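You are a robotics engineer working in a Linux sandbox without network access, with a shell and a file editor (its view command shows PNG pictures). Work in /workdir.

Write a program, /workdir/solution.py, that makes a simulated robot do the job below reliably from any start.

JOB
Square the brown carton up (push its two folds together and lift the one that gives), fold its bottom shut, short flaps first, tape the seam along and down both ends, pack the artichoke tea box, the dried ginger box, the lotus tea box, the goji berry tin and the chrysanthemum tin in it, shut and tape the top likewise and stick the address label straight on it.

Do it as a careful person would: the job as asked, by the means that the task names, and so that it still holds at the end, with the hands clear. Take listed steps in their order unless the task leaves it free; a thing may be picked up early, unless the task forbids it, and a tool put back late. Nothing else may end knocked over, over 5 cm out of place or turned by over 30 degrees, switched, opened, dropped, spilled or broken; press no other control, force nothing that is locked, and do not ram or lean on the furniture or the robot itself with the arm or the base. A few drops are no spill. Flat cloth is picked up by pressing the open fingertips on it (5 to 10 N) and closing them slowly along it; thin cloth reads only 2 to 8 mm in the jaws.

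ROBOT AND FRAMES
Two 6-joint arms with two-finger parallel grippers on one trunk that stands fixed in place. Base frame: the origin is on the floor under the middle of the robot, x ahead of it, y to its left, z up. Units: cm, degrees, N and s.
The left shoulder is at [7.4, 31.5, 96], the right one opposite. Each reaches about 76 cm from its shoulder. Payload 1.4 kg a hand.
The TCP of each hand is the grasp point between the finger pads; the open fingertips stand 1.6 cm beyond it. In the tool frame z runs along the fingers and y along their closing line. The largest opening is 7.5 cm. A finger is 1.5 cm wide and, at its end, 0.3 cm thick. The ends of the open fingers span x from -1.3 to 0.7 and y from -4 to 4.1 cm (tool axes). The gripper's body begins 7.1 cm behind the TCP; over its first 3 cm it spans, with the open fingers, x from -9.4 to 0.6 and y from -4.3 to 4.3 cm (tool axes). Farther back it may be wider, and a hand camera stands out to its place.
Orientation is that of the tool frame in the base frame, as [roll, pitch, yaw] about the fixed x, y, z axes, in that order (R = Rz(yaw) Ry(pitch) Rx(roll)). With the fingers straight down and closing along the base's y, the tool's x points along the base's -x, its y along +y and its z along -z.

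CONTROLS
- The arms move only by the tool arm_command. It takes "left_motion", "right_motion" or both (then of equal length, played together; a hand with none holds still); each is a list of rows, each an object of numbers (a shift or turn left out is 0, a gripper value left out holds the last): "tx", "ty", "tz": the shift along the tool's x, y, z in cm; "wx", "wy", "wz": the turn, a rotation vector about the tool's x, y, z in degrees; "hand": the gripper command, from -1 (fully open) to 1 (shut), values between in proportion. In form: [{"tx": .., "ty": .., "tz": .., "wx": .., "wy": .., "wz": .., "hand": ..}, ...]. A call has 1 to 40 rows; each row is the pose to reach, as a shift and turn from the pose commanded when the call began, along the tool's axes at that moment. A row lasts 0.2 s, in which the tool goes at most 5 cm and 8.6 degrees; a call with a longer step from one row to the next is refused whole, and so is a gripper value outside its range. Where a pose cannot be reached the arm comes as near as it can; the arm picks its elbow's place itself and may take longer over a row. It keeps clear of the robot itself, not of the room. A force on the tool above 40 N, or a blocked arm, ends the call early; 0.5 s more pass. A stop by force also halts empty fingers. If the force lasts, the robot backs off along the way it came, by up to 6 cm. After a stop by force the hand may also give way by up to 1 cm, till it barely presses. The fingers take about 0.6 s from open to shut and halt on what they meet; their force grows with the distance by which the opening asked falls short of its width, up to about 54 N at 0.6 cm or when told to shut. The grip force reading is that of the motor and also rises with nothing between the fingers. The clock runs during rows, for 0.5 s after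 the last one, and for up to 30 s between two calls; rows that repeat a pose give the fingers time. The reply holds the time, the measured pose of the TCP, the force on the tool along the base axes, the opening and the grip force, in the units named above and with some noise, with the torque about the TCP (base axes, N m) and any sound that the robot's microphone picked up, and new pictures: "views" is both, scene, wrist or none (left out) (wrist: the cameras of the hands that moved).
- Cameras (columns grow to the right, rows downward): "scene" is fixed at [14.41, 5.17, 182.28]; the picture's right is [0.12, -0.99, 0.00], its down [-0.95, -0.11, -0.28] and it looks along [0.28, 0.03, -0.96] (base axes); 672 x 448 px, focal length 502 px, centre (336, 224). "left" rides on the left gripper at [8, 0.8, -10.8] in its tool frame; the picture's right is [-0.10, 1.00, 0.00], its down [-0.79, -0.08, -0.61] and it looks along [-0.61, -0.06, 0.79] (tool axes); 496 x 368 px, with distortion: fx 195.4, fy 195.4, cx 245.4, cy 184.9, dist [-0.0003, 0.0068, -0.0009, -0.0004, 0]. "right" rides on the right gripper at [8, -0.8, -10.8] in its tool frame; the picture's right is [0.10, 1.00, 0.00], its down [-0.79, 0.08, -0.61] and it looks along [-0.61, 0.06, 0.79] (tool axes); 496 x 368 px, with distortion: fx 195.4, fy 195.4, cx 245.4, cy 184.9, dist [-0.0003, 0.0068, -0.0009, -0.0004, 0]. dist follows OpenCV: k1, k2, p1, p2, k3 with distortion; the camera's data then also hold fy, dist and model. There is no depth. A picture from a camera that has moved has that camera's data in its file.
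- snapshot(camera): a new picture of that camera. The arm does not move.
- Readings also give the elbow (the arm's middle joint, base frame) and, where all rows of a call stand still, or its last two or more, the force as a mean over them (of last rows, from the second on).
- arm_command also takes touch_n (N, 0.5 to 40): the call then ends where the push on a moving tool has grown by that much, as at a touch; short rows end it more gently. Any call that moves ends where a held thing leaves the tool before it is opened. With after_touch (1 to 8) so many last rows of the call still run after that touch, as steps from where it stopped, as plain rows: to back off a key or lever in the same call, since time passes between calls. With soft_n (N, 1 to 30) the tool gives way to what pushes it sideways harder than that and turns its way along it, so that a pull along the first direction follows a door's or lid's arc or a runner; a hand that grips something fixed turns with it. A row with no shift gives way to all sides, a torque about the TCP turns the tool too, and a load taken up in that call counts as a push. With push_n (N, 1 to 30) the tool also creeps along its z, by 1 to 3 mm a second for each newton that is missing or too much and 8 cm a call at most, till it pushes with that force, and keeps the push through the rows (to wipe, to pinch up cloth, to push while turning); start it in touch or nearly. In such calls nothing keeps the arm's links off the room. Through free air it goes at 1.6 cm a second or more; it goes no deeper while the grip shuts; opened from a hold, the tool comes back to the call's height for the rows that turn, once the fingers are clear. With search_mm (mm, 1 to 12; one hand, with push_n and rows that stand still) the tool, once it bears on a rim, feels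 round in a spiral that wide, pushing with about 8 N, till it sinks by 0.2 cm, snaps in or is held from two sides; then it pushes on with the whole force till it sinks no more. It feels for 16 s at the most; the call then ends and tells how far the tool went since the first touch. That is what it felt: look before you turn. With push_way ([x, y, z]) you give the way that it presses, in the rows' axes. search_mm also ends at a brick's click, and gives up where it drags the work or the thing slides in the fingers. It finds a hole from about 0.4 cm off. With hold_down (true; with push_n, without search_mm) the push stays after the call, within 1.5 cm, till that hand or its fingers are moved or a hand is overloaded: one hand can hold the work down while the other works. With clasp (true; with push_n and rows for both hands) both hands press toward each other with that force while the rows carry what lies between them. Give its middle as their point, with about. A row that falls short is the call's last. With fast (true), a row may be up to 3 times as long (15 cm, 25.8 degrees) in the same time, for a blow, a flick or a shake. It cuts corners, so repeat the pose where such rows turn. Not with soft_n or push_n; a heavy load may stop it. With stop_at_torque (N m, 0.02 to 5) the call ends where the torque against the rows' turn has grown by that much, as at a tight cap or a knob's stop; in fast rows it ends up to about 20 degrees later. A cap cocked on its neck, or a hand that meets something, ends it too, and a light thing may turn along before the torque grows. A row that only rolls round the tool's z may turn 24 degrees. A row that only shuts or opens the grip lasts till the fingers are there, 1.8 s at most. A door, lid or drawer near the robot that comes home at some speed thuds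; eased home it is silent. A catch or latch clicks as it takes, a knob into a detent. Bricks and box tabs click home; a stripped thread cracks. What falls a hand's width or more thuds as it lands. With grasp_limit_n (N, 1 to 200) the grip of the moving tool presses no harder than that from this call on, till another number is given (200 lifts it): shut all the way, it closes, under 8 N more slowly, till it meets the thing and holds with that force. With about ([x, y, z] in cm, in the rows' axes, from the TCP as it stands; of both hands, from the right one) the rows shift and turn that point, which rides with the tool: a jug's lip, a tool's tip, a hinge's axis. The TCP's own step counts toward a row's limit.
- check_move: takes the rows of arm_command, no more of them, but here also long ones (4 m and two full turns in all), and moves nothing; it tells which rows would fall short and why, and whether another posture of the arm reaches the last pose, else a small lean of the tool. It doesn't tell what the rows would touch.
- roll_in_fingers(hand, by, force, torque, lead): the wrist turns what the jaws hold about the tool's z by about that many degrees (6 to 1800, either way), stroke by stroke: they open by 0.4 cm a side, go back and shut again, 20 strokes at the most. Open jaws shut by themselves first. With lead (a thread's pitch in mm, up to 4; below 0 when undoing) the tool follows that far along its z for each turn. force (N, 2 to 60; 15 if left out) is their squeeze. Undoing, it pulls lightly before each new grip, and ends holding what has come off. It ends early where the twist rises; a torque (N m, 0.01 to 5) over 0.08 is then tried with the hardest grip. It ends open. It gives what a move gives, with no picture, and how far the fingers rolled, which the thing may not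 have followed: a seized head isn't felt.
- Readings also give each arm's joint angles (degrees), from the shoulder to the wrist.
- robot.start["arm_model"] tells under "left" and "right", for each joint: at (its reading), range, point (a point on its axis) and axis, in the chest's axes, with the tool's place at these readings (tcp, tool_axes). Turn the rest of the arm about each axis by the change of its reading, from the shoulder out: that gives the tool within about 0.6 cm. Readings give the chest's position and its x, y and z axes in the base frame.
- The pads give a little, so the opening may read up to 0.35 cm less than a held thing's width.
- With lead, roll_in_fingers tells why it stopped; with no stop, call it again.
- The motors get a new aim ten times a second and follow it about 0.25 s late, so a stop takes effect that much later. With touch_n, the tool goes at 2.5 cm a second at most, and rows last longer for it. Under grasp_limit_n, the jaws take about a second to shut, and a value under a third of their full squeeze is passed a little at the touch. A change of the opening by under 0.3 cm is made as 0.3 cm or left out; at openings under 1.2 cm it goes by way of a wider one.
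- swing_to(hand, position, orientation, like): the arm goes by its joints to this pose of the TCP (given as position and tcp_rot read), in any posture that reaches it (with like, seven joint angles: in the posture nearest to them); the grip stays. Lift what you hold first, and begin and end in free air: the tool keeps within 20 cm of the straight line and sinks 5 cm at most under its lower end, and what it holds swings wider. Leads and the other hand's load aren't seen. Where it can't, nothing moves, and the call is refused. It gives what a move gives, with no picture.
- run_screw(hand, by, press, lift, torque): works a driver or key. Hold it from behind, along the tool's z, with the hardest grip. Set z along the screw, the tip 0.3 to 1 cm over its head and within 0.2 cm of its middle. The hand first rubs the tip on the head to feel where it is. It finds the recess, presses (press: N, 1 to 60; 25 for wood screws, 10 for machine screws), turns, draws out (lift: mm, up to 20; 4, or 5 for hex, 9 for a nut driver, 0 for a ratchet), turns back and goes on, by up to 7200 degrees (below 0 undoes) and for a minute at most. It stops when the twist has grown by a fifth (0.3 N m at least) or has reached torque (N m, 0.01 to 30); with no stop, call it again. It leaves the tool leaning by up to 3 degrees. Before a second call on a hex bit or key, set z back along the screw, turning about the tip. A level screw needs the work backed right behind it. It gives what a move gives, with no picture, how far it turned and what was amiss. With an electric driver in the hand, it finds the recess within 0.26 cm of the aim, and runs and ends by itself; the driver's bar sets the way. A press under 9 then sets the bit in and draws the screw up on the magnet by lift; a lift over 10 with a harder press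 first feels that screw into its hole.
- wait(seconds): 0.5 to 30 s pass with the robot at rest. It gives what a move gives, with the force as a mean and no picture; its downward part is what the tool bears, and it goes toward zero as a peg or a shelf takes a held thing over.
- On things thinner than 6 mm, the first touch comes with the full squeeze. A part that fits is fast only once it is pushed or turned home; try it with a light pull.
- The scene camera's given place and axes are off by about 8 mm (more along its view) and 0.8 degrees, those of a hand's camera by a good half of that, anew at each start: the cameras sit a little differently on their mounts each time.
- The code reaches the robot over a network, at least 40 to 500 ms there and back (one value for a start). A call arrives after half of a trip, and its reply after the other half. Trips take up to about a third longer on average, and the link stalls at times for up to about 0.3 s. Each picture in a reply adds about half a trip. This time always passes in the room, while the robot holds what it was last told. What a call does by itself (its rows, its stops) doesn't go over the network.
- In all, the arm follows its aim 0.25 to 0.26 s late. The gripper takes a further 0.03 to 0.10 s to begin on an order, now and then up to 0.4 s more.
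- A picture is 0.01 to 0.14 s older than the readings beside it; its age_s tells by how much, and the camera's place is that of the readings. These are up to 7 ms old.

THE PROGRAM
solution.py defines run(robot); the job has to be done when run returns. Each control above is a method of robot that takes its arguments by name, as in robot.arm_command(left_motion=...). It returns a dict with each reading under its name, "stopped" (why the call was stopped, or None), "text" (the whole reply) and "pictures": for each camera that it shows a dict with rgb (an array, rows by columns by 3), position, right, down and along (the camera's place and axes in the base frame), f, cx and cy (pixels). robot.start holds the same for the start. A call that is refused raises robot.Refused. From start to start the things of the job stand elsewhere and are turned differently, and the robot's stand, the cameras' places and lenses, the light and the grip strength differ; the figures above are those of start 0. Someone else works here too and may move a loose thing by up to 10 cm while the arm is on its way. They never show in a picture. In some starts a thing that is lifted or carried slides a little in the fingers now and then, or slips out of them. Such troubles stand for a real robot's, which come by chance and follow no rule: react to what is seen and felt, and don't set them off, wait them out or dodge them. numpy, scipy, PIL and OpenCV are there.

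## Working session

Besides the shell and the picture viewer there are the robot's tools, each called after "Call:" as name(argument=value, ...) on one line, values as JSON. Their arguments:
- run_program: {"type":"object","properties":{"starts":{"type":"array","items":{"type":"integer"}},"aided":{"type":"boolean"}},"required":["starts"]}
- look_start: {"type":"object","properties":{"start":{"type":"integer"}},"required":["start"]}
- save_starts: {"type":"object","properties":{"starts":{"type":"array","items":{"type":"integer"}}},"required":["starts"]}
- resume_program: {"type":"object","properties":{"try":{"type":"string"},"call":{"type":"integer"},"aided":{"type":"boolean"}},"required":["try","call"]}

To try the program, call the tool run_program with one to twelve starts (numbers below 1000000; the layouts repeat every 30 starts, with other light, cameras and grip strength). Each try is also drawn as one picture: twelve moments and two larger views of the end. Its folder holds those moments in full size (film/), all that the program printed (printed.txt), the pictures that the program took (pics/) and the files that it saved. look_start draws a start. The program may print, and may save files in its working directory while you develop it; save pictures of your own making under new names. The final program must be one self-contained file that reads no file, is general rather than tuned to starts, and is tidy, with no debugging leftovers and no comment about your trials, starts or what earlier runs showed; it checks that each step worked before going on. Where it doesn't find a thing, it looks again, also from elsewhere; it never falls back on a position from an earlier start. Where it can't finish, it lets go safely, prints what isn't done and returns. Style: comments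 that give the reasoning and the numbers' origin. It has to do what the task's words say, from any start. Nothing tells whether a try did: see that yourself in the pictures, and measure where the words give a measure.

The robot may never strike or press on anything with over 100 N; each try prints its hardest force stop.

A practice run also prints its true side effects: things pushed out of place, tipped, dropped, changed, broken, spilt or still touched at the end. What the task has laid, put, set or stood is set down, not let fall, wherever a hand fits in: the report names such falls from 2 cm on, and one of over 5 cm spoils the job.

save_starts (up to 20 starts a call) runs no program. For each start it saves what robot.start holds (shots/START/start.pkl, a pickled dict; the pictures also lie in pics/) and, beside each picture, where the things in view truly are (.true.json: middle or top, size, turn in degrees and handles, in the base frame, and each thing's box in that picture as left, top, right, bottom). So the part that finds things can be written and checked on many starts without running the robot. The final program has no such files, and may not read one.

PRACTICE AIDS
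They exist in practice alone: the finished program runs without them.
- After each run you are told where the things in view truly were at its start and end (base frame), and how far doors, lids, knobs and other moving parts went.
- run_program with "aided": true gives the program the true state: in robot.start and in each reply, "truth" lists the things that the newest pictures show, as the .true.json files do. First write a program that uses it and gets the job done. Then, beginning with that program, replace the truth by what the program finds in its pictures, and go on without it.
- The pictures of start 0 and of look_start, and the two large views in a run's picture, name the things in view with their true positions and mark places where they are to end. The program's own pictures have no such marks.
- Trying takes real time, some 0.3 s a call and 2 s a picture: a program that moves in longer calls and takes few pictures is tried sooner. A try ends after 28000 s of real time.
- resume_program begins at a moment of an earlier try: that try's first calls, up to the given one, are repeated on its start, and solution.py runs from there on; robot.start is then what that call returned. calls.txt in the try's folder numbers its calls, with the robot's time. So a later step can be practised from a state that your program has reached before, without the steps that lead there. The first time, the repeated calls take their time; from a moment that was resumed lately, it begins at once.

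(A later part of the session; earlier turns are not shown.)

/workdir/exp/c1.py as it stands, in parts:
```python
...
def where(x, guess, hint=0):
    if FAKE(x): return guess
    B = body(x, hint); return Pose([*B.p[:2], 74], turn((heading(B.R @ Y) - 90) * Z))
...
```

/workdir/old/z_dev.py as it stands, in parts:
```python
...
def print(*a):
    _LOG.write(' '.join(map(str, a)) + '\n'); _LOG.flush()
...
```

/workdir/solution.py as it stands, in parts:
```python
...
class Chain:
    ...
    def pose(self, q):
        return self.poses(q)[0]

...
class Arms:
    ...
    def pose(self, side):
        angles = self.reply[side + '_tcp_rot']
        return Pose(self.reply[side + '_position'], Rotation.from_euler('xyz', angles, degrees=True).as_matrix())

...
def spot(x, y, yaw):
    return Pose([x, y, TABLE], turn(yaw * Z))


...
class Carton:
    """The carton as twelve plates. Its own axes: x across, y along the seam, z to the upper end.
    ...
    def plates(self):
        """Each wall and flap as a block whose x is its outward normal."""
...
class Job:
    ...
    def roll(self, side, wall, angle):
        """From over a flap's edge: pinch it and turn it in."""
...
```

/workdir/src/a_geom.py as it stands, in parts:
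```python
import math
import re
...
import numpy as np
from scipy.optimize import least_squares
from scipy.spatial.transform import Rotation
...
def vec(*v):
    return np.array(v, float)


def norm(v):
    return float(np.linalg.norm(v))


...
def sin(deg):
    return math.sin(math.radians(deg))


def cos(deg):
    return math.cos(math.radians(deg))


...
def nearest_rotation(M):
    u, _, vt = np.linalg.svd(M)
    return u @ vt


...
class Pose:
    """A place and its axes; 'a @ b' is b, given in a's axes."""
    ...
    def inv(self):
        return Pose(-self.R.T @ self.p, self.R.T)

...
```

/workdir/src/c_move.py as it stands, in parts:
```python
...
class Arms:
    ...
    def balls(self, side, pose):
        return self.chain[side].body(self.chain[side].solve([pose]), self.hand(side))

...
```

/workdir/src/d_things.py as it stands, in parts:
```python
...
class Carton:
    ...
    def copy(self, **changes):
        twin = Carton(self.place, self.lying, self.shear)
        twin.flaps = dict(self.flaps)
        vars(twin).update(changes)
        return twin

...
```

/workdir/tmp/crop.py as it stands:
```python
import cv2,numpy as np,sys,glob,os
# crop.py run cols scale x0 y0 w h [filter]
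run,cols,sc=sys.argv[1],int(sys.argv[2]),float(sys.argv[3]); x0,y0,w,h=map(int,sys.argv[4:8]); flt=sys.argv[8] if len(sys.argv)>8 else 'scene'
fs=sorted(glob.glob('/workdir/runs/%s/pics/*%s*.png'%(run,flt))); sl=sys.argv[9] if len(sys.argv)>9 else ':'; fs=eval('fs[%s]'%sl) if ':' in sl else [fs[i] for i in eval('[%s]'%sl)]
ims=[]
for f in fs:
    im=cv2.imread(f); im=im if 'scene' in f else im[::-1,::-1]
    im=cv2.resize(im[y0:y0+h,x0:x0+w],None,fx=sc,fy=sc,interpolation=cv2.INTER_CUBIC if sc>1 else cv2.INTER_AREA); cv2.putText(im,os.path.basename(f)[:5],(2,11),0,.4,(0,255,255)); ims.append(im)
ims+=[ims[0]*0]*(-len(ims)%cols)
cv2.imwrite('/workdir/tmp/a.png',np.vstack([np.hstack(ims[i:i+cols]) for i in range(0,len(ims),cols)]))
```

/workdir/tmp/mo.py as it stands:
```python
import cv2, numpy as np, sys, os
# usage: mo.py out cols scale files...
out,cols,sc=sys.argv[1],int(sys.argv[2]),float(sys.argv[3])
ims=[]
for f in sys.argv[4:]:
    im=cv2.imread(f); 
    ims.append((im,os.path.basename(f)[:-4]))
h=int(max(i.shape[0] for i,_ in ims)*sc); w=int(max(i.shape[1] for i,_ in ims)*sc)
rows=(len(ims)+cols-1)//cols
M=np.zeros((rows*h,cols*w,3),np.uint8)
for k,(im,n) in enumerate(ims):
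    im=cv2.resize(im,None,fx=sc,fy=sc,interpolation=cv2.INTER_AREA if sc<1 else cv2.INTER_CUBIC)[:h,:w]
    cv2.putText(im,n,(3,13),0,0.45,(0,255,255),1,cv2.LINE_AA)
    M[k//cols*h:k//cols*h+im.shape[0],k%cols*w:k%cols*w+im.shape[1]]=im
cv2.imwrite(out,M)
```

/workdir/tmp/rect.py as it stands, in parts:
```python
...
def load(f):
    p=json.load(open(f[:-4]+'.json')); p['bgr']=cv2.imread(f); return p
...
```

View /workdir/tmp/a.png

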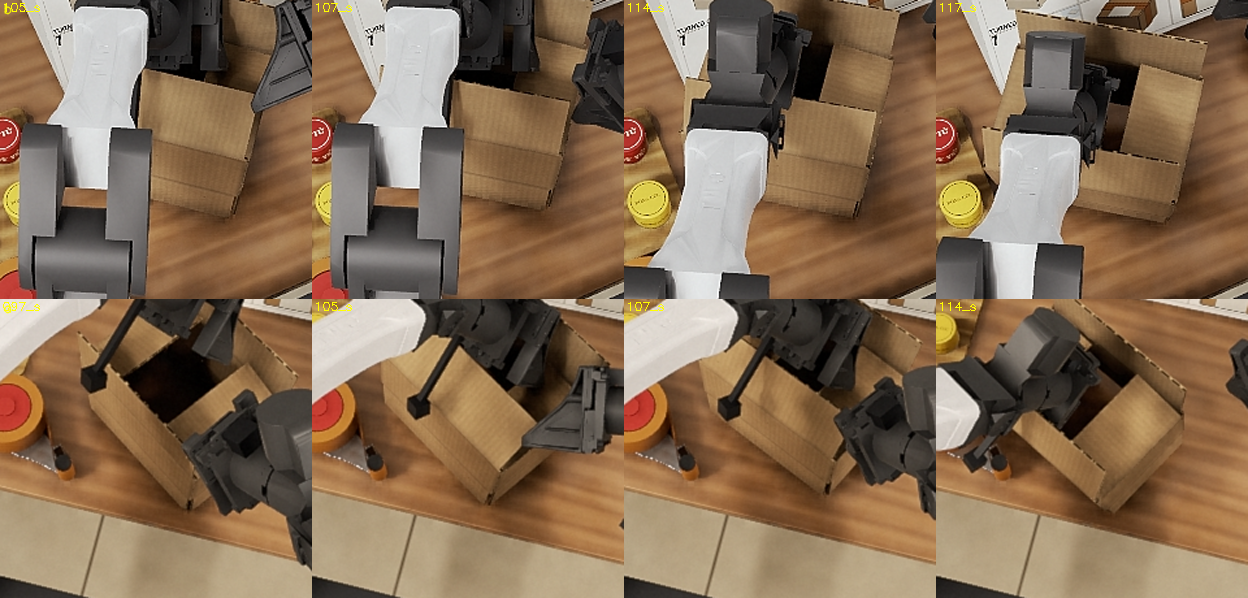

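```bash
cd /workdir; python3 - <<'E'
import json
for run,a,b in (('027_start17',60,67),('027_start2',68,78)):
    print(run)
    for d in map(json.loads,open('/workdir/runs/%s/dat.jsonl'%run)):
        if 'r' in d and a<=d['n']<=b and d['control']!='snapshot':
            r=d['r']; T={t['name'].replace('brown carton ',''):t for t in r.get('truth',[])}; c=T.get('brown carton',{})
            print(d['n'],r['left_position'],r['left_width'],r.get('left_wrist_force',''),c.get('centre'),c.get('yaw'),c.get('tilt'),' '.join('%s=%s'%(''.join(w[0] for w in n.split()),t['now']) for n,t in T.items() if 'now' in t and ('bottom' in n or 'back wall' in n)))
E
python3 tmp/crop.py 027_start17 2 1.3 220 130 240 230 scene -2:; cp tmp/a.png tmp/b.png; ls runs/027_start2/pics | grep png | sed -n '34,48p' | paste -s;  python3 tmp/crop.py 027_start2 2 1.3 220 100 240 230 scene 12:14; python3 tmp/mo.py tmp/a.png 2 1 tmp/b.png tmp/a.png
```

```text
027_start17
61 [32.44, -5.51, 103.46] 4.0 [-1.1, 3.1, -1.5] [35.4, 6.0, 86.8] -128.0 90 rbf=-0.0 fbf=0.2 bbf=-7.8 bw=90.1 lbf=0.0
65 [34.51, -8.24, 101.63] 4.02 [-2.4, 1.6, 7.0] [35.1, 4.4, 86.9] -122.0 91 rbf=-0.1 fbf=0.2 bbf=-7.8 bw=90.5 lbf=0.0
66 [34.65, -8.84, 101.75] 0.0 [-1.2, -0.3, 6.2] [36.2, 5.2, 86.8] -120.0 90 rbf=4.0 fbf=0.2 bbf=-7.8 bw=96.3 lbf=0.0
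027_start2
68 [50.3, 9.33, 97.59] 0.26 [0.2, 0.5, 4.2] [41.5, 9.3, 86.7] -128.0 91 lbf=39.4 fbf=-0.0 bbf=-5.6 bw=94.0 rbf=17.5
70 [51.63, 10.98, 98.68] 0.26 [-2.4, 0.1, 0.3] [41.3, 9.5, 86.6] -128.0 90 lbf=21.7 fbf=-0.0 bbf=-5.6 bw=93.3 rbf=17.5
71 [51.64, 10.99, 98.64] 2.48 [-1.5, 0.7, 0.3] [41.3, 9.5, 86.6] -128.0 90 lbf=17.4 fbf=-0.0 bbf=-5.6 bw=93.3 rbf=17.5
72 [48.69, 11.16, 101.52] 2.48 [0.5, 0.2, -0.9] [41.3, 9.5, 86.6] -128.0 90 lbf=17.4 fbf=-0.0 bbf=-5.6 rbf=17.5 bw=93.3
73 [53.46, 15.64, 101.57] 0.2 [-4.4, 2.9, 2.7] [42.8, 9.0, 87.0] -121.0 93 lbf=1.2 rbf=17.5 fbf=-0.0 bbf=-5.6 bw=91.1
77 [53.35, 13.55, 100.19] 0.0 [0.8, -0.6, 1.1] [44.1, 9.8, 86.6] -122.0 90 rbf=17.6 lbf=12.3 fbf=-0.1 bbf=-5.6 bw=92.6
78 [51.09, 11.48, 95.37] 0.0 [5.1, -1.1, 1.3] [45.9, 10.3, 87.6] -116.0 90 rbf=18.4 fbf=-0.1 lbf=13.2 bbf=-5.6 bw=93.6
089_left.png	090_right.png	106_scene.png	107_left.png	108_right.png	114_scene.png	116_scene.png	123_scene.png	126_scene.png
```

View /workdir/tmp/a.png

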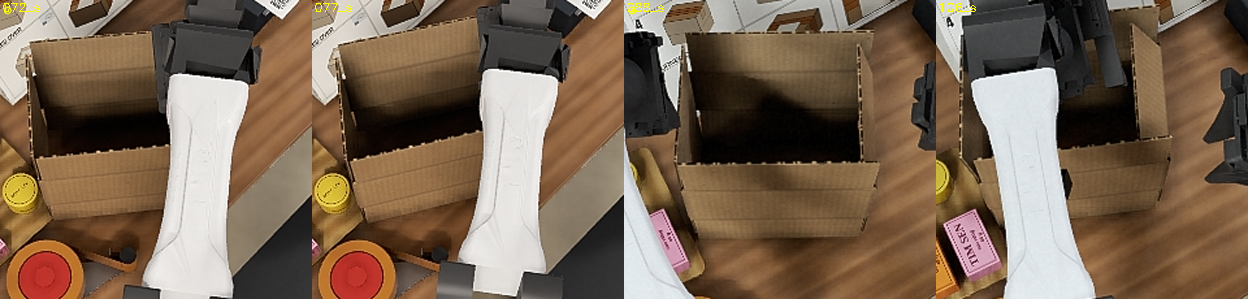

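```bash
cd /workdir; ls runs/027_start17/pics | grep png | tail -5 | paste -s; cat > tmp/ov.py <<'E'
"""ov.py run picnumbers...: overlay the true carton and the fingertips (by readings) on pictures"""
import sys,json,glob,pickle,os,importlib.util,numpy as np,cv2
os.makedirs('/workdir/tmp/fk/x',exist_ok=True); os.chdir('/workdir/tmp/fk/x')
sp=importlib.util.spec_from_file_location('sol','/workdir/solution.py'); S=importlib.util.module_from_spec(sp); sp.loader.exec_module(S)
run=sys.argv[1]; D=[json.loads(l) for l in open('/workdir/runs/%s/dat.jsonl'%run)]
P=[d for d in D if 'pic' in d]; fs=[f for f in sorted(glob.glob('/workdir/runs/%s/pics/*.png'%run)) if '/000_' not in f]; assert len(P)==len(fs),(len(P),len(fs))
ims=[]
for k in sys.argv[2:]:
    i=[j for j,f in enumerate(fs) if os.path.basename(f).startswith(k)][0]; f=fs[i]; cam=json.load(open(f[:-4]+'.json')); e=P[min(i+3,len(P)-1)]['expect']; e=P[i]['expect']
    c=S.Carton(S.spot(*e['p'][:2],e['yaw']),e['lying'],e['shear']); c.flaps=dict(zip(c.flaps,e['flaps']))
    im=cv2.resize(cv2.imread(f),None,fx=1.5,fy=1.5); R=np.array([cam['right'],cam['down'],cam['along']])
    def pr(p): q=(p-np.array(cam['position']))@R.T; return (q[...,:2]/q[...,2:]*cam['f']+[cam['cx'],cam['cy']])*1.5
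    for b in c.plates().values():
        C=b.pose@(np.array([(0,-1,-1),(0,1,-1),(0,1,1),(0,-1,1)])*b.half)
        for a,d in zip(C,np.roll(C,1,0)):
            for p in np.linspace(a,d,25):
                if (p-cam['position'])@R[2]>1: cv2.circle(im,tuple(map(int,pr(p))),1,(0,255,0),-1)
    ims.append(im if 'scene' in f else im[::-1,::-1])
cv2.imwrite('/workdir/tmp/a.png',np.hstack([i[:552,:744] for i in ims]))
E
python3 tmp/ov.py 027_start17 073 074; cat runs/027_start17/pics/073_left.json; ls runs/027_start17/pics | grep 073
```

```text
070_right.png	072_scene.png	073_left.png	074_right.png	077_scene.png
{"position": [23.24, 2.92, 108.24], "right": [0.6826, 0.7291, 0.0495], "down": [0.2131, -0.2635, 0.9409], "along": [0.6991, -0.6316, -0.3353], "f": 195.4, "cx": 245.4, "cy": 184.9, "fy": 195.4, "dist": [-0.0003, 0.0068, -0.0009, -0.0004, 0], "model": "radial", "age_s": 0.032}073_left.json
073_left.png
```

View /workdir/tmp/a.png

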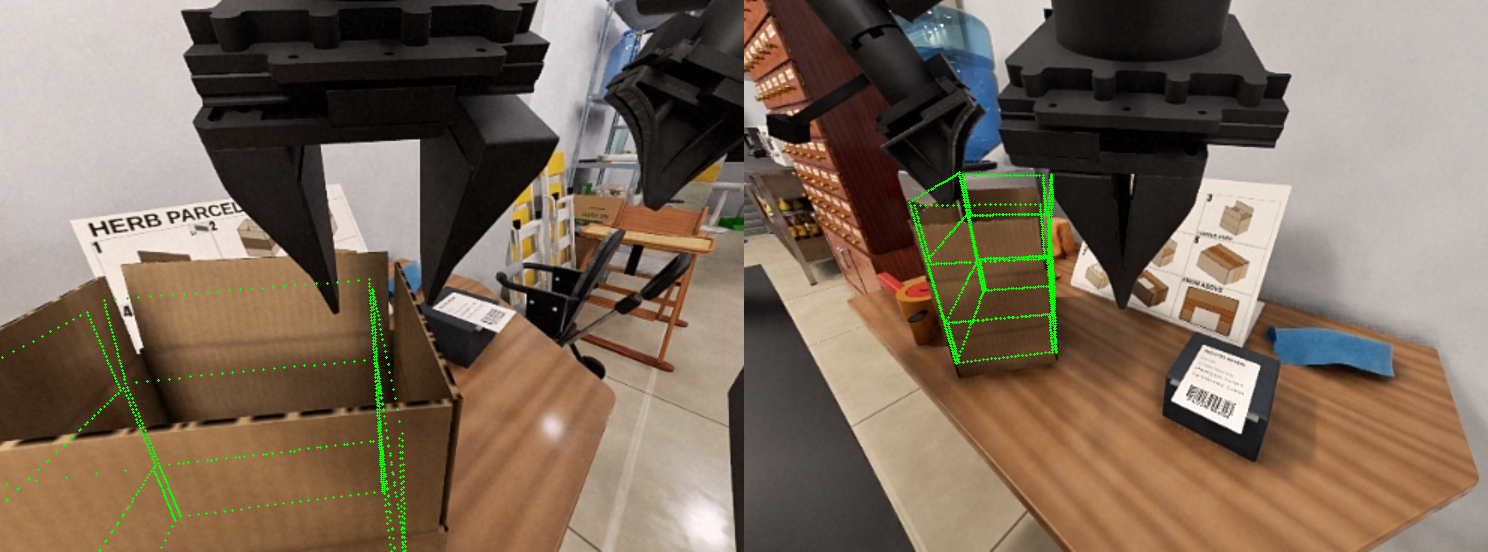

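```bash
cd /workdir
python3 - <<'E'
import cv2,numpy as np
ims=[]
for n in (1,4,7,13,18,24):
    im=cv2.imread('shots/%d/pics/000_scene.png'%n); ims.append(cv2.resize(im,None,fx=.72,fy=.72,interpolation=cv2.INTER_AREA))
cv2.imwrite('tmp/a.png',np.vstack([np.hstack(ims[:3]),np.hstack(ims[3:])]))
E
cat shots/1/pics/000_scene.json; echo; python3 -c "
import pickle;d=pickle.load(open('shots/1/start.pkl','rb'));print(d.keys());print({k:v for k,v in d['pictures']['left'].items() if k!='rgb'});print(d['arm_model']['left'])"
```

```text
{"position": [2.25, 10.07, 178.38], "right": [-0.2604, -0.9655, 0.0], "down": [-0.9015, 0.2432, -0.3579], "along": [0.3456, -0.0932, -0.9338], "f": 593.1, "cx": 336.0, "cy": 224.0, "age_s": 0.124}
dict_keys(['stopped', 'text', 'clock', 'left_position', 'left_tcp_rot', 'left_wrist_force', 'left_ft_torque', 'left_width', 'left_grip_force', 'left_joint angles', 'left_elbow', 'right_position', 'right_tcp_rot', 'right_wrist_force', 'right_ft_torque', 'right_width', 'right_grip_force', 'right_joint angles', 'right_elbow', 'chest position', 'chest axes', 'pictures', 'arm_model'])
{'position': array([ 12.26,  52.57, 110.82]), 'right': array([0.0935, 0.9955, 0.0146]), 'down': array([ 0.7854, -0.0828,  0.6134]), 'along': array([ 0.6118, -0.0459, -0.7896]), 'f': 195.4, 'cx': 245.4, 'cy': 184.9, 'fy': 195.4, 'dist': array([-0.0003,  0.0068, -0.0009, -0.0004,  0.    ]), 'model': 'radial', 'age_s': 0.127}
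{'at': [-49.66, 3.09, 0.0, 96.83, 79.37, 90.47, -49.5], 'range': [[-148.0, 173.0], [-88.0, 118.0], [0.0, 0.0], [2.0, 175.0], [-88.0, 88.0], [2.0, 178.0], [-118.0, 118.0]], 'point': [[6.0, 30.0, -4.09], [7.3, 31.52, 0.0], [7.3, 31.52, 0.0], [8.22, 32.61, 26.36], [24.51, 51.79, 28.05], [27.12, 54.88, 20.7], [24.57, 51.92, 17.12]], 'axis': [[0.0, 0.0, -1.0], [-0.7623, 0.6473, 0.0], [0.0, 0.0, 0.0], [-0.7623, 0.6473, 0.0], [-0.7623, 0.6473, 0.0], [0.6472, 0.7622, 0.0124], [-0.0018, -0.0147, 0.9999]], 'slides': [False, False, False, False, False, False, False], 'tcp': [20.2, 52.1, 4.02], 'tool_axes': [[-1.0, -0.0028, -0.0019], [-0.0029, 0.9999, 0.0147], [0.0018, 0.0147, -0.9999]]}
```

View /workdir/tmp/a.png

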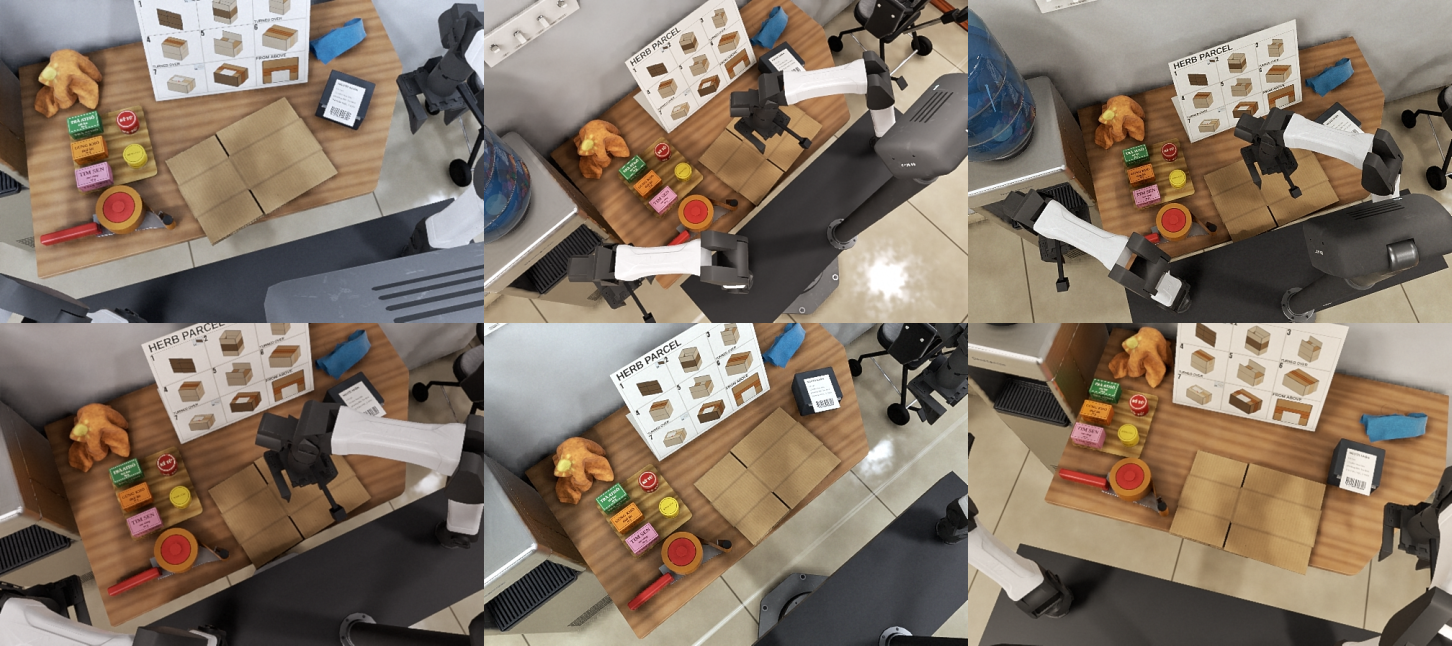

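```bash
cd /workdir; python3 - <<'E'
import cv2,numpy as np
fs=['shots/1/pics/000_scene.png','runs/027_start17/pics/073_left.png','runs/027_start17/pics/074_right.png','runs/027_start2/pics/089_left.png']
a=[];b=[]
for f in fs:
    im=cv2.imread(f); im=im[40:408,60:556] if 'scene' in f else im[::-1,::-1].copy()
    x=cv2.GaussianBlur(im.astype(np.float32),(0,0),1)+6; B,G,R=np.log(x).transpose(2,0,1)
    h=(R-G)/np.maximum(R-B,.12); m=cv2.applyColorMap(np.clip((h-.15)/.5*255,0,255).astype(np.uint8),cv2.COLORMAP_JET); m[R-B<.25]=60
    a.append(cv2.resize(im,None,fx=.75,fy=.75,interpolation=cv2.INTER_AREA)); b.append(cv2.resize(m,None,fx=.75,fy=.75,interpolation=cv2.INTER_AREA))
cv2.imwrite('tmp/a.png',np.vstack([np.hstack(a),np.hstack(b)]))
E
```

```text
(no output)
```

View /workdir/tmp/a.png

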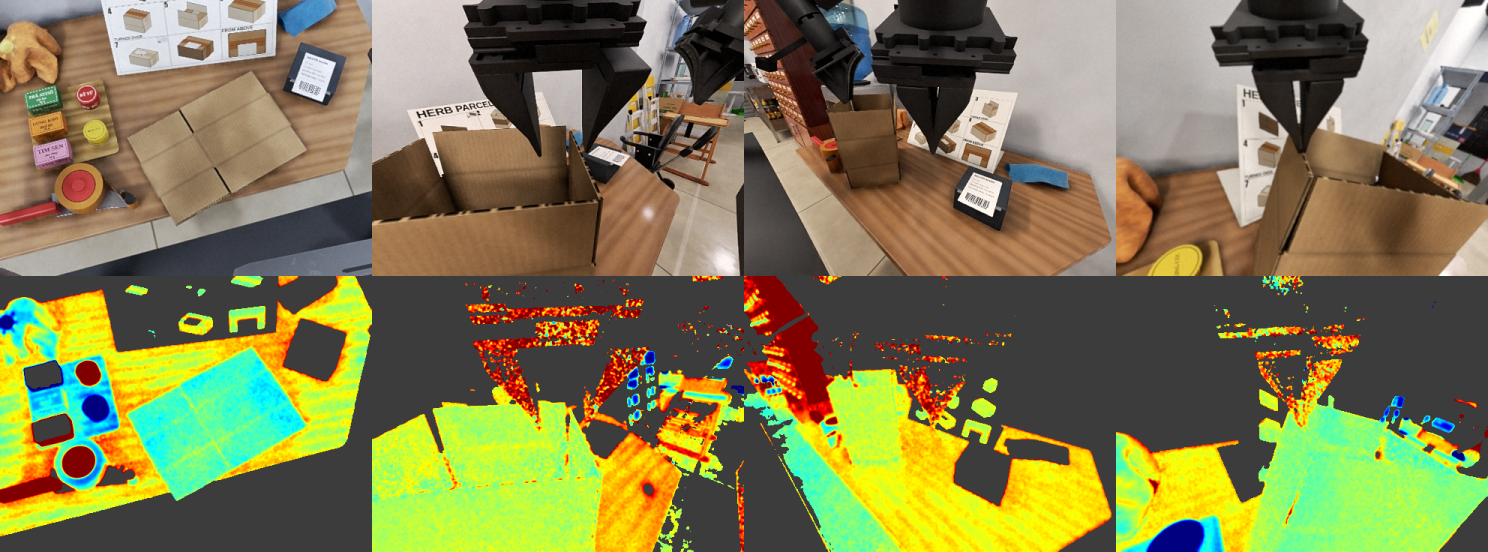

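```bash
cd /workdir; cat > tmp/col.py <<'E'
import sys,json,glob,pickle,os,importlib.util,numpy as np,cv2
def things(n): return {t['name']:t for f in sorted(glob.glob('/workdir/shots/%d/pics/000_*.true.json'%n)) for t in json.load(open(f))['things']}
np.set_printoptions(precision=2,suppress=True,linewidth=200)
out={}
for n in range(30):
    st=pickle.load(open('shots/%d/start.pkl'%n,'rb')); T=things(n); cam=st['pictures']['scene']
    L=np.log(cv2.GaussianBlur(cam['rgb'].astype(np.float32),(0,0),1)+6); c=np.dstack([L[...,0]-L[...,1],L[...,1]-L[...,2]]); v=L.mean(2)
    w=np.zeros(2)
    for r in (.25,.15,.1,.06):
        m=(np.linalg.norm(c-w,axis=2)<r)&(v>np.percentile(v,70))&(cam['rgb'].max(2)<250); w=np.median(c[m],0)
    R=np.array([cam['right'],cam['down'],cam['along']])
    def col(p,r):
        P=np.array(p)+np.c_[np.random.uniform(-r,r,(200,2)),np.zeros(200)]; q=(P-cam['position'])@R.T; u=(q[:,:2]/q[:,2:]*cam['f']+[cam['cx'],cam['cy']]).round().astype(int)
        if u.min()<0 or u[:,0].max()>671 or u[:,1].max()>447: return np.full(3,np.nan)
        return np.r_[np.median(c[u[:,1],u[:,0]],0)-w,np.median(v[u[:,1],u[:,0]])-np.percentile(v,97)]
    out.setdefault('white',[]).append(np.r_[w,np.percentile(v,97)])
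    for k,r,dz in (('brown carton',4,.5),('artichoke tea box',1.5,2),('dried ginger box',1.5,2),('lotus tea box',1.5,2),('goji berry tin',1,2),('chrysanthemum tin',1,2),('address label',2,0)):
        if k in T: out.setdefault(k,[]).append(col(np.array(T[k]['centre'])+[0,0,dz],r))
    if 'red tape gun' in T:
        g=np.array(T['red tape gun']['centre']); out.setdefault('hub',[]).append(col(g+[1.1,-3.7,2.5],1))
    if 'lotus tea box' in T and n not in(2,24): out.setdefault('table',[]).append(col(np.array(T['lotus tea box']['centre'])+[0,11,-2.8],2))
for k,v in out.items():
    v=np.array(v); v=v[~np.isnan(v[:,0])]; h=v[:,0]/(v[:,0]+v[:,1]); print(k,len(v),*[np.percentile(v[:,i],[10,50,90]) for i in range(3)],'hue',np.percentile(h,[0,10,50,90,100]))
E
python3 tmp/col.py; python3 - <<'E'
import cv2,numpy as np,glob,json
D=[json.loads(l) for l in open('/workdir/runs/026_start0/dat.jsonl')]
P=[d for d in D if 'pic' in d]; fs=[f for f in sorted(glob.glob('/workdir/runs/026_start0/pics/*.png')) if '/000_' not in f]
W=[(f,p) for f,p in zip(fs,P) if p['pic']!='scene']; print(len(W),[ (f[-13:-8],p['tag'][:4]) for f,p in W])
ims=[]
for f,p in W:
    im=cv2.resize(cv2.imread(f)[::-1,::-1],None,fx=.5,fy=.5,interpolation=cv2.INTER_AREA); cv2.putText(im,f.split('/')[-1][:5],(2,11),0,.4,(0,255,255)); ims.append(im)
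ims=ims[:4]+ims[6:]; ims=ims[:30]; ims+=[ims[0]*0]*(-len(ims)%6)
cv2.imwrite('/workdir/tmp/a.png',np.vstack([np.hstack(ims[i:i+6]) for i in range(0,len(ims),6)]))
E
```

```text
white 30 [-0.02  0.01  0.06] [-0.03  0.01  0.08] [5.34 5.42 5.49] hue [-1.24  0.07  0.45  0.7   1.31]
brown carton 28 [0.18 0.22 0.25] [0.32 0.36 0.39] [-0.82 -0.61 -0.52] hue [0.32 0.36 0.38 0.4  0.41]
artichoke tea box 30 [-0.43 -0.36 -0.26] [0.27 0.34 0.41] [-0.79 -0.64 -0.48] hue [-226.47  -16.27    7.58   23.6   153.5 ]
dried ginger box 30 [0.35 0.48 0.53] [0.71 0.78 0.83] [-0.81 -0.72 -0.61] hue [0.29 0.32 0.37 0.41 0.45]
lotus tea box 30 [0.27 0.33 0.39] [-0.15 -0.14 -0.1 ] [-0.5  -0.33 -0.25] hue [-0.32  1.48  1.71  1.85 25.63]
goji berry tin 30 [0.5  0.72 0.97] [0.08 0.12 0.16] [-1.02 -0.8  -0.66] hue [0.76 0.79 0.86 0.9  1.02]
chrysanthemum tin 30 [0.08 0.1  0.13] [0.92 1.04 1.1 ] [-0.55 -0.46 -0.4 ] hue [0.04 0.08 0.09 0.11 0.13]
address label 30 [-0.02 -0.01  0.  ] [-0.02 -0.    0.01] [-0.74 -0.02  0.04] hue [-0.17 -0.05  0.48  0.84  2.32]
hub 17 [0.62 1.13 1.29] [0.01 0.11 0.13] [-1.33 -1.04 -0.88] hue [0.32 0.89 0.91 0.97 1.  ]
table 28 [0.21 0.28 0.32] [0.3  0.33 0.36] [-0.86 -0.62 -0.42] hue [0.28 0.4  0.46 0.48 0.89]
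33 [('/003_', 'surv'), ('004_r', 'surv'), ('/007_', 'cart'), ('008_r', 'cart'), ('/014_', 'cart'), ('015_r', 'cart'), ('/018_', 'cart'), ('019_r', 'cart'), ('/040_', 'cart'), ('041_r', 'cart'), ('/044_', 'cart'), ('045_r', 'cart'), ('/056_', 'cart'), ('057_r', 'cart'), ('/060_', 'cart'), ('061_r', 'cart'), ('/070_', 'cart'), ('071_r', 'cart'), ('/074_', 'cart'), ('075_r', 'cart'), ('/099_', 'cart'), ('100_r', 'cart'), ('/103_', 'gun'), ('/110_', 'cart'), ('111_r', 'cart'), ('/138_', 'tail'), ('139_r', 'tail'), ('/149_', 'cart'), ('150_r', 'cart'), ('/153_', 'cart'), ('154_r', 'cart'), ('/166_', 'cart'), ('167_r', 'cart')]
```

View /workdir/tmp/a.png

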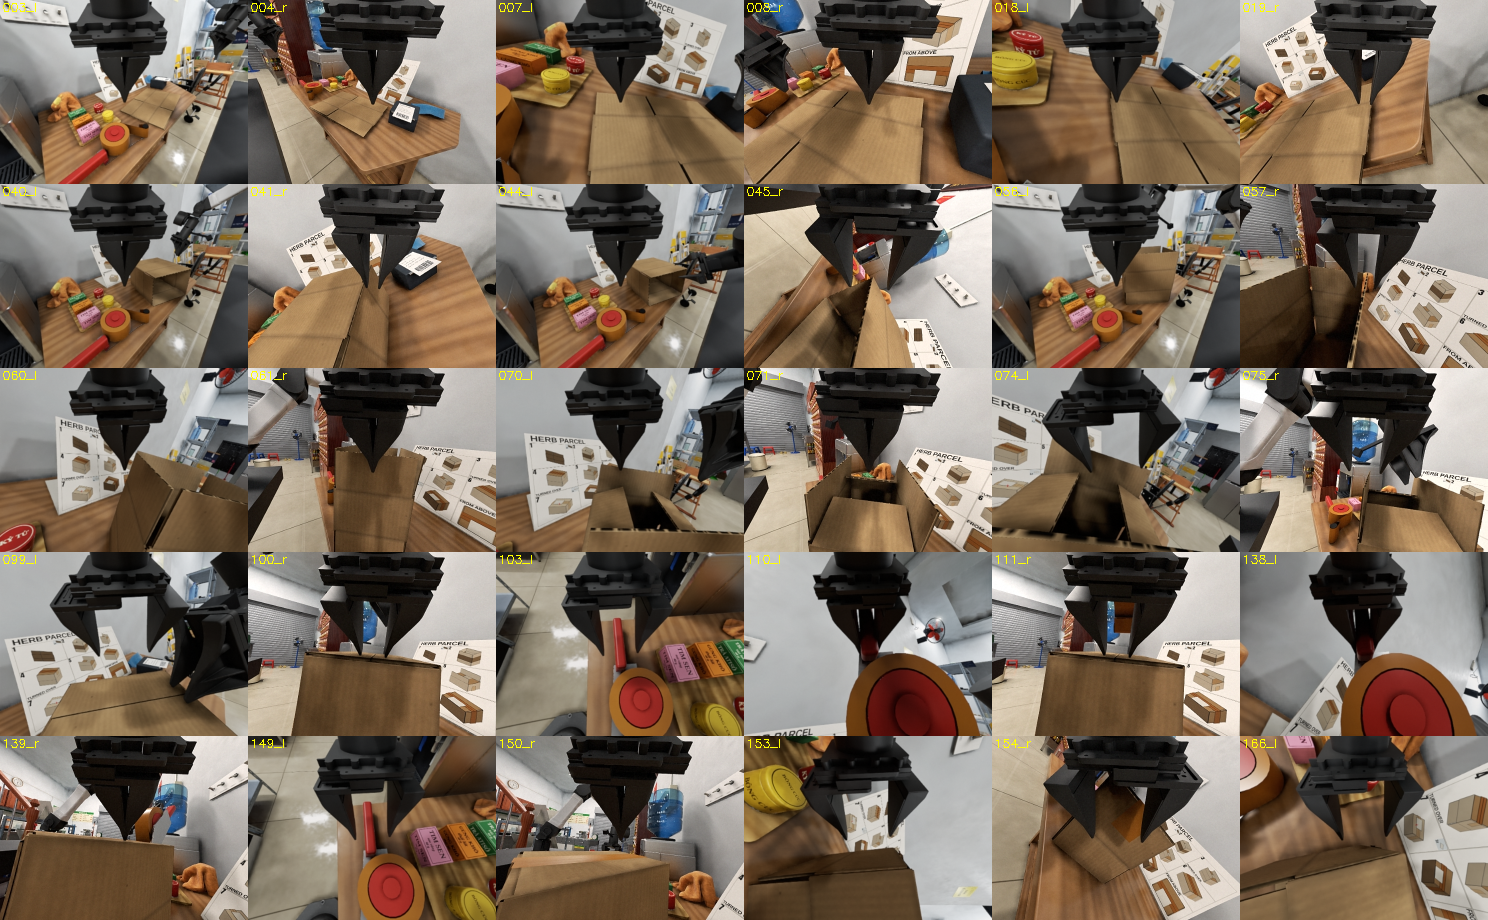

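```bash
cd /workdir; python3 - <<'E'
import cv2,numpy as np,pickle
from scipy.spatial.transform import Rotation
# mean dark mask over starts (open), plus projection of guessed points
ims=[];pos=[]
for side in ('left','right'):
    M=[]
    for n in range(30):
        st=pickle.load(open('shots/%d/start.pkl'%n,'rb')); c=st['pictures'][side]; M.append(c['rgb'].astype(np.float32))
        R=Rotation.from_euler('xyz',st[side+'_tcp_rot'],degrees=True).as_matrix(); pos.append(np.r_[R.T@(c['position']-st[side+'_position']),R.T@c['right'],R.T@c['along'],c['f'],c['cx'],c['cy']])
    print(side,np.round(np.mean(pos[-30:],0),3),np.round(np.std(pos[-30:],0),3))
    ims.append(np.median(M,0))
def pr(P,p):
    r,a=p[3:6],p[6:9]; d=np.cross(a,r); q=(np.array(P)-p[:3])@np.array([r,d,a]).T; return q[:,:2]/q[:,2:]*195.4+[245.4,184.9]
def enh(im): return np.clip(255*(im/255.)**.5,0,255).astype(np.uint8)
p=np.mean(pos[:30],0); A=[]
for im,w in ((ims[0][...,::-1],7.5),(cv2.imread('runs/027_start17/pics/073_left.png'),4),(cv2.imread('runs/027_start2/pics/089_left.png'),0)):
    im=cv2.resize(enh(im),None,fx=2,fy=2,interpolation=cv2.INTER_CUBIC)
    for s in (1,-1):
        for x,col in ((.7,(0,255,0)),(-1.3,(0,0,255))):
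            for u in pr([(x,s*w/2,z) for z in np.arange(1.6,-7,-1)],p): cv2.circle(im,tuple((u*2+.5).astype(int)),2,col,-1)
    A.append(im[::-1,::-1][40:520,170:860] if w>7 else im[::-1,::-1][40:520,240:760] if w else im[::-1,::-1][40:520,340:640])
cv2.imwrite('tmp/a.png',np.hstack(A))
E
```

```text
left [ 7.9780e+00  7.6300e-01 -1.0823e+01 -9.7000e-02  9.9500e-01  0.0000e+00
 -6.0900e-01 -6.0000e-02  7.9100e-01  1.9540e+02  2.4540e+02  1.8490e+02] [0.104 0.092 0.016 0.001 0.    0.001 0.001 0.001 0.001 0.    0.    0.   ]
right [ 7.977e+00 -7.740e-01 -1.068e+01  9.800e-02  9.950e-01  0.000e+00
 -6.090e-01  6.000e-02  7.910e-01  1.954e+02  2.454e+02  1.849e+02] [0.078 0.035 0.086 0.001 0.    0.001 0.001 0.001 0.001 0.    0.    0.   ]
```

View /workdir/tmp/a.png

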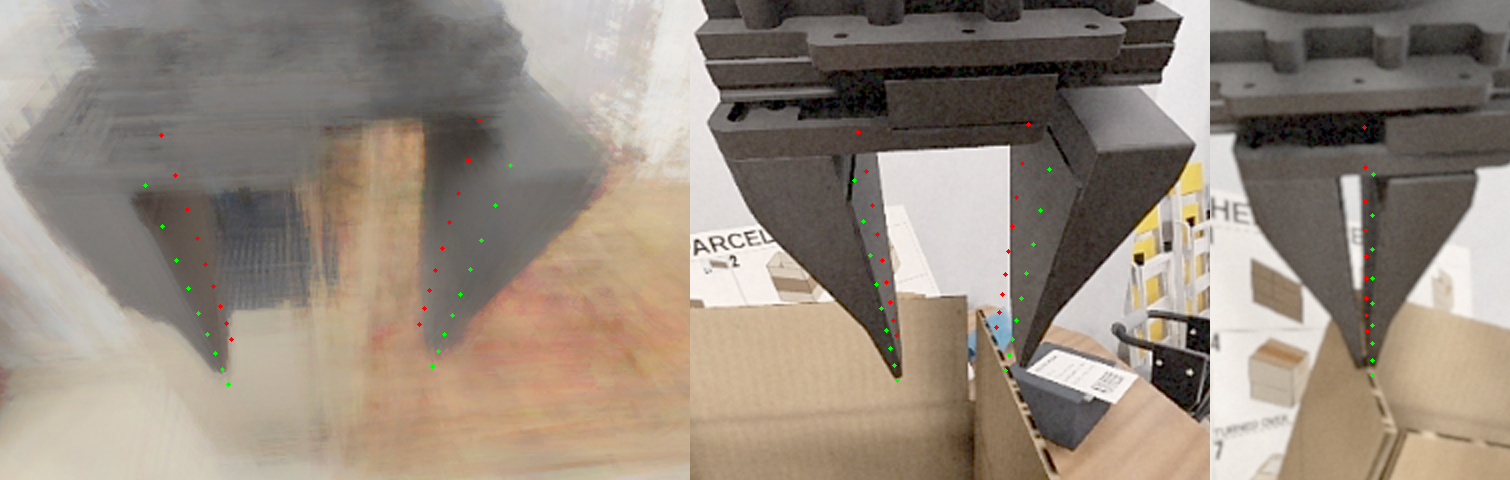

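```bash
cd /workdir; cat > src/e_see.py <<'E'


# ---------------------------------------------------------------- pictures

# Colours as (log red/green, log green/blue) after white balance, and how far they scatter.
COLOURS = dict(green=((-0.36, 0.36), 0.22), pink=((0.36, -0.14), 0.16), red=((1.05, 0.12), (0.5, 0.25)),
               yellow=((0.1, 1.15), (0.12, 0.45)), orange=((0.55, 0.95), (0.22, 0.33)))


def soft(v):
    """A smooth step from 0 to 1 about v = 0."""
    return 0.5 + 0.5 * np.tanh(v)


class View:
    """One picture with, for each material, how much each pixel looks like it."""

    def __init__(self, picture, tint):
        self.read = Pose(picture['position'], nearest_rotation(np.column_stack([picture[k] for k in ('right', 'down', 'along')])))
        self.f, self.centre = picture['f'], vec(picture['cx'], picture['cy'])
        self.dist = picture.get('dist', np.zeros(5))
        self.rgb = cv2.GaussianBlur(picture['rgb'].astype(np.float32), (0, 0), 0.7) + 6
        log = np.log(cv2.GaussianBlur(self.rgb, (0, 0), 0.8))
        self.light = log.mean(2) - np.percentile(log.mean(2), 97)
        self.chroma = log[..., :2] - log[..., 1:]
        self.tint, self.maps = tint, {}

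    def project(self, camera, points):
        """Pixels of points; those behind the camera or far outside the picture go to (-99, -99)."""
        local = camera.inv() @ points
        ahead = local[..., 2:] > 0.55 * np.linalg.norm(local[..., :2], axis=-1, keepdims=True) + 0.5
        flat = local[..., :2] / np.where(ahead, local[..., 2:], 1e3)
        r2 = (flat ** 2).sum(-1, keepdims=True)
        k1, k2, p1, p2, k3 = self.dist
        flat = flat * (1 + r2 * (k1 + r2 * (k2 + r2 * k3)) + 2 * flat @ [[p2], [p1]]) + r2 * vec(p2, p1)
        return np.where(ahead, flat * self.f + self.centre, -99)

    def inside(self, pixels, margin=3):
        return ((pixels > margin) & (pixels < vec(*self.light.shape[::-1]) - 1 - margin)).all(-1)

    def white(self):
        """The colour cast, from the bright pixels that are about grey."""
        cast, bright = np.zeros(2), self.chroma[(self.light > -0.6) & (self.rgb.max(2) < 255)]
        for radius in (0.25, 0.15, 0.1, 0.06):
            near = bright[np.linalg.norm(bright - cast, axis=1) < radius]
            cast = np.median(near, 0) if len(near) else cast
        return cast.astype(np.float32)

    def hue(self):
        """Of browns: the share of red over green in red over blue. Shade does not change it."""
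        chroma = self.chroma - self.tint['white']
        return chroma[..., 0] / np.maximum(chroma.sum(2), 0.15), chroma.sum(2)

    def map(self, material):
        if material not in self.maps:
            chroma, lit = self.chroma - self.tint['white'], soft((self.light + 2.5) / 0.25)
            if material in ('card', 'wood'):  # the card's hue is 0.09 below the table's
                hue, depth = self.hue()
                over = hue - self.tint['wood']
                like = soft((-0.045 - over) / 0.025) * soft((over + 0.2) / 0.03) if material == 'card' else soft((over + 0.06) / 0.025) * soft((0.2 - over) / 0.04)
                like = like * soft((depth - 0.33) / 0.08) * lit
            elif material == 'white':
                like = soft((0.17 - np.linalg.norm(chroma, axis=2)) / 0.05) * soft((self.light + 0.55) / 0.2)
            elif material == 'dark':
                like = soft((0.3 - np.linalg.norm(chroma, axis=2)) / 0.1) * soft((-1.1 - self.light) / 0.25)
                like = np.maximum(like, 1 - lit)
            else:
                middle, spread = COLOURS[material]
                like = soft((1.15 - np.linalg.norm((chroma - middle) / spread, axis=2)) / 0.3) * lit
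            self.maps[material] = like.astype(np.float32)
        return self.maps[material]


def sample(image, pixels):
    pixels = pixels.astype(np.float32)
    return cv2.remap(image, pixels[..., 0], pixels[..., 1], cv2.INTER_LINEAR, borderMode=cv2.BORDER_REPLICATE)


class Solid:
    """A convex body in its own axes: the planes of its faces, and its edges with the faces that meet in them."""

    def __init__(self, corners):
        hull = ConvexHull(corners)
        self.planes = np.unique(hull.equations.round(4) + 0.0, axis=0)
        pairs = [(i, k, j) for i, around in enumerate(hull.neighbors) for k, j in enumerate(around)
                 if i < j and hull.equations[i, :3] @ hull.equations[j, :3] < 0.9999]
        self.ends = hull.points[[np.delete(hull.simplices[i], k) for i, k, _ in pairs]]
        self.faces = hull.equations[[[i, j] for i, _, j in pairs]]


@functools.lru_cache(None)
def cuboid(*size):
    return Solid(np.array(list(itertools.product(*[(-s / 2, s / 2) for s in size]))))


def prism(outline, low, high):
    return Solid(np.array([(x, y, z) for x, y in outline for z in (low, high)]))


def cylinder(radius, low, high):
    return prism([(1.006 * radius * cos(a), 1.006 * radius * sin(a)) for a in range(0, 360, 15)], low, high)


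# A solid at a pose. One without a material only hides what lies behind it.
Part = collections.namedtuple('Part', 'solid pose material')


def cast(parts, eye, points):
    """Where the rays from the eye through the points enter each part, as a share of the way (inf: never)."""
    normals = np.vstack([part.solid.planes[:, :3] @ part.pose.R.T for part in parts])
    heights = np.concatenate([part.solid.planes @ np.r_[part.pose.inv() @ eye, 1] for part in parts])
    first = np.cumsum([0] + [len(part.solid.planes) for part in parts[:-1]])
    rates = (points - eye) @ normals.T + 1e-12
    shares = -heights / rates
    enter = np.maximum.reduceat(np.where(rates < 0, shares, -np.inf), first, 1)
    leave = np.minimum.reduceat(np.where(rates > 0, shares, np.inf), first, 1)
    return np.where((enter < leave) & (enter > 0), enter, np.inf)


def behind_balls(balls, eye, points):
    rays, centres = points - eye, balls[:, :3] - eye
    lengths = np.linalg.norm(rays, axis=1, keepdims=True)
    along = rays / lengths @ centres.T
    return (((centres ** 2).sum(1) - along ** 2 < balls[:, 3] ** 2) & (along > 0) & (along < lengths + balls[:, 3])).any(1)


class Outline:
    """Points on the parts' visible contours in one view, about every 6 pixels."""

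    def __init__(self, view, camera, parts, balls):
        eye, rows = camera.p, []
        for k, part in enumerate(parts):
            facing = part.solid.faces @ np.r_[part.pose.inv() @ eye, 1] > 0
            contour = (facing[:, 0] != facing[:, 1]) & bool(part.material)
            ends = part.pose @ part.solid.ends[contour]
            rows.append(np.c_[ends.reshape(-1, 6), part.solid.faces[contour, :, :3].sum(1) @ part.pose.R.T, np.full(len(ends), k)])
        rows = np.vstack(rows)
        counts = np.ceil(np.linalg.norm(rows[:, 3:6] - rows[:, :3], axis=1) / 0.35).astype(int)
        shares = np.concatenate([(np.arange(n) + 0.5) / n for n in counts])[:, None]
        rows = np.repeat(rows, counts, 0)
        points = rows[:, :3] + shares * (rows[:, 3:6] - rows[:, :3])
        pixels = view.project(camera, points)
        steps = np.linalg.norm(view.project(camera, points + (rows[:, 3:6] - rows[:, :3]) / np.repeat(counts, counts)[:, None]) - pixels, axis=1)
        keep = view.inside(pixels) & (np.diff(np.cumsum(np.minimum(steps, 6)) // 6, prepend=0) > 0)
        rows, points, pixels = rows[keep], points[keep], pixels[keep]
        outward = np.cross(rows[:, 3:6] - rows[:, :3], points - eye)
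        outward *= (np.sign((outward * rows[:, 6:9]).sum(1)) / np.linalg.norm(outward, axis=1))[:, None]
        normals = (outward @ camera.R)[:, :2]
        scale = view.f / (camera.inv() @ points)[:, 2] / np.linalg.norm(normals, axis=1)  # pixels per cm
        own = rows[:, 9].astype(int)
        entries = cast(parts, eye, points + outward * (2.5 / scale)[:, None])
        keep = (entries.min(1) > 1 - 0.6 / np.linalg.norm(points - eye, axis=1)) & (cast(parts, eye, points + 0.02 * outward).min(1) > 0.995)
        keep &= ~behind_balls(balls, eye, points) | np.array([parts[k].material == 'dark' for k in own], bool)
        materials = np.array([str(part.material) for part in parts])
        self.part, self.points, self.pixels, self.outward, self.scale = own[keep], points[keep], pixels[keep], outward[keep], scale[keep]
        self.normals = (normals / np.linalg.norm(normals, axis=1, keepdims=True))[keep]
        self.material = materials[self.part]
        self.inner = (np.isfinite(entries.min(1)) & (materials[entries.argmin(1)] == materials[own]))[keep]  # the same material lies behind

    def match(self, view, reach):
        """The four best edges in the picture across each point: their offsets in pixels, and strengths from 0 to 1."""
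        steps = np.arange(-reach - 4, reach + 5)
        lines = self.pixels[:, None] + steps[:, None] * self.normals[:, None]
        aside = 1.5 * self.normals[:, None, ::-1] * [1, -1]
        colour = sum(sample(view.rgb, lines + k * aside) for k in (-1, 0, 1))
        change = (colour[:, 5:-3] - colour[:, 3:-5]) / (colour[:, 5:-3] + colour[:, 3:-5] + 60)
        contrast = np.sqrt(change.mean(2) ** 2 + 12 * change.var(2))
        slope = np.linalg.norm(colour[:, 5:-3] - colour[:, 3:-5], axis=2) * np.sqrt(contrast / (abs(change.mean(2)) + 0.3 * contrast + 1e-6))
        like = np.zeros(lines.shape[:2])
        for material in set(self.material):
            like[self.material == material] = sample(view.map(material), lines[self.material == material])
        within, beyond = (like[:, :-8] + like[:, 1:-7] + like[:, 2:-6]) / 3, (like[:, 6:-2] + like[:, 7:-1] + like[:, 8:]) / 3
        strength = contrast ** 2 / (contrast ** 2 + 0.04 ** 2) * np.where(self.inner[:, None], 0.6 * np.maximum(within, beyond), within * (1 - 0.8 * beyond))
        before, here, after = slope[:, :-2], slope[:, 1:-1], slope[:, 2:]
        strength = strength[:, 1:-1] * ((here >= before) & (here > after) & view.inside(lines[:, 5:-5], 1))
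        offsets = steps[5:-5] + 0.5 * (before - after) / np.minimum(before + after - 2 * here, -1e-6)
        best = np.argsort(-strength, 1)[:, :4]
        return np.clip(np.take_along_axis(offsets, best, 1), -reach, reach), np.take_along_axis(strength, best, 1)
E
sed -i 's/^import math$/import collections\nimport functools\nimport itertools\nimport math/; s/^from scipy.optimize import least_squares$/from scipy.spatial import ConvexHull/' src/a_geom.py; head -12 src/a_geom.py; grep -h '"name"' shots/29/pics/000_scene.true.json | head -0; python3 -c "
import json,glob
T={t['name']:t for f in glob.glob('shots/29/pics/*.true.json') for t in json.load(open(f))['things']}
for k,t in T.items():
    if 'carton ' not in k: print(k,{a:b for a,b in t.items() if a not in('name','box')})
print(T['brown carton left bottom flap'],T['brown carton back bottom flap'])"
```

```text
import collections
import functools
import itertools
import math
import re

import cv2
import numpy as np
from scipy.spatial import ConvexHull
from scipy.spatial.transform import Rotation

SIDES = ('left', 'right')
brown carton {'centre': [46.8, 1.0, 74.2], 'size': [22.0, 10.1, 0.4], 'yaw': -90.0, 'tilt': 0, 'foot_top_z': [74.0, 74.3]}
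artichoke tea box {'centre': [65.0, 31.5, 76.8], 'size': [7.8, 4.6, 4.0], 'yaw': -90.0, 'tilt': 0, 'foot_top_z': [74.8, 78.8]}
dried ginger box {'centre': [57.6, 31.5, 76.8], 'size': [7.8, 4.6, 4.0], 'yaw': -90.0, 'tilt': 0, 'foot_top_z': [74.8, 78.8]}
lotus tea box {'centre': [50.2, 31.5, 76.8], 'size': [7.8, 4.6, 4.0], 'yaw': -90.0, 'tilt': 0, 'foot_top_z': [74.8, 78.8]}
goji berry tin {'centre': [62.8, 20.7, 76.8], 'size': [5.3, 5.3, 4.0], 'yaw': -90.0, 'tilt': 0, 'foot_top_z': [74.8, 78.8]}
chrysanthemum tin {'centre': [52.8, 20.7, 76.8], 'size': [5.3, 5.3, 4.0], 'yaw': -90.0, 'tilt': 0, 'foot_top_z': [74.8, 78.8]}
address label {'centre': [57.7, -31.5, 81.5], 'size': [7.6, 11.4, 0.0], 'yaw': -90.0, 'tilt': 0, 'foot_top_z': [81.4, 81.6]}
label feeder {'centre': [60.3, -31.5, 77.7], 'size': [12.0, 11.8, 7.5], 'yaw': -90.0, 'tilt': 0, 'foot_top_z': [74.0, 81.5]}
red tape gun {'centre': [39.3, 29.0, 76.9], 'size': [30.7, 12.5, 5.8], 'yaw': -90.0, 'tilt': 0, 'foot_top_z': [74.0, 79.8], 'handles': [[37.6, 38.4, 76.9]]}
water cooler cool paddle {'centre': [64.3, 59.5, 80.1], 'handles': [[64.1, 59.5, 78.7]], 'moves': 'turns', 'axis': [0.0, -1.0, 0.0], 'pivot': [64.6, 59.5, 83.6], 'now': -0.0, 'shut_open': [0.0, 22.0]}
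water cooler cold paddle {'centre': [64.3, 70.5, 80.1], 'handles': [[64.1, 70.5, 78.7]], 'moves': 'turns', 'axis': [0.0, -1.0, 0.0], 'pivot': [64.6, 70.5, 83.6], 'now': -0.0, 'shut_open': [0.0, 22.0]}Traceback (most recent call last):
  File "<string>", line 6, in <module>
    print(T['brown carton left bottom flap'],T['brown carton back bottom flap'])
          ~^^^^^^^^^^^^^^^^^^^^^^^^^^^^^^^^^
KeyError: 'brown carton left bottom flap'
```

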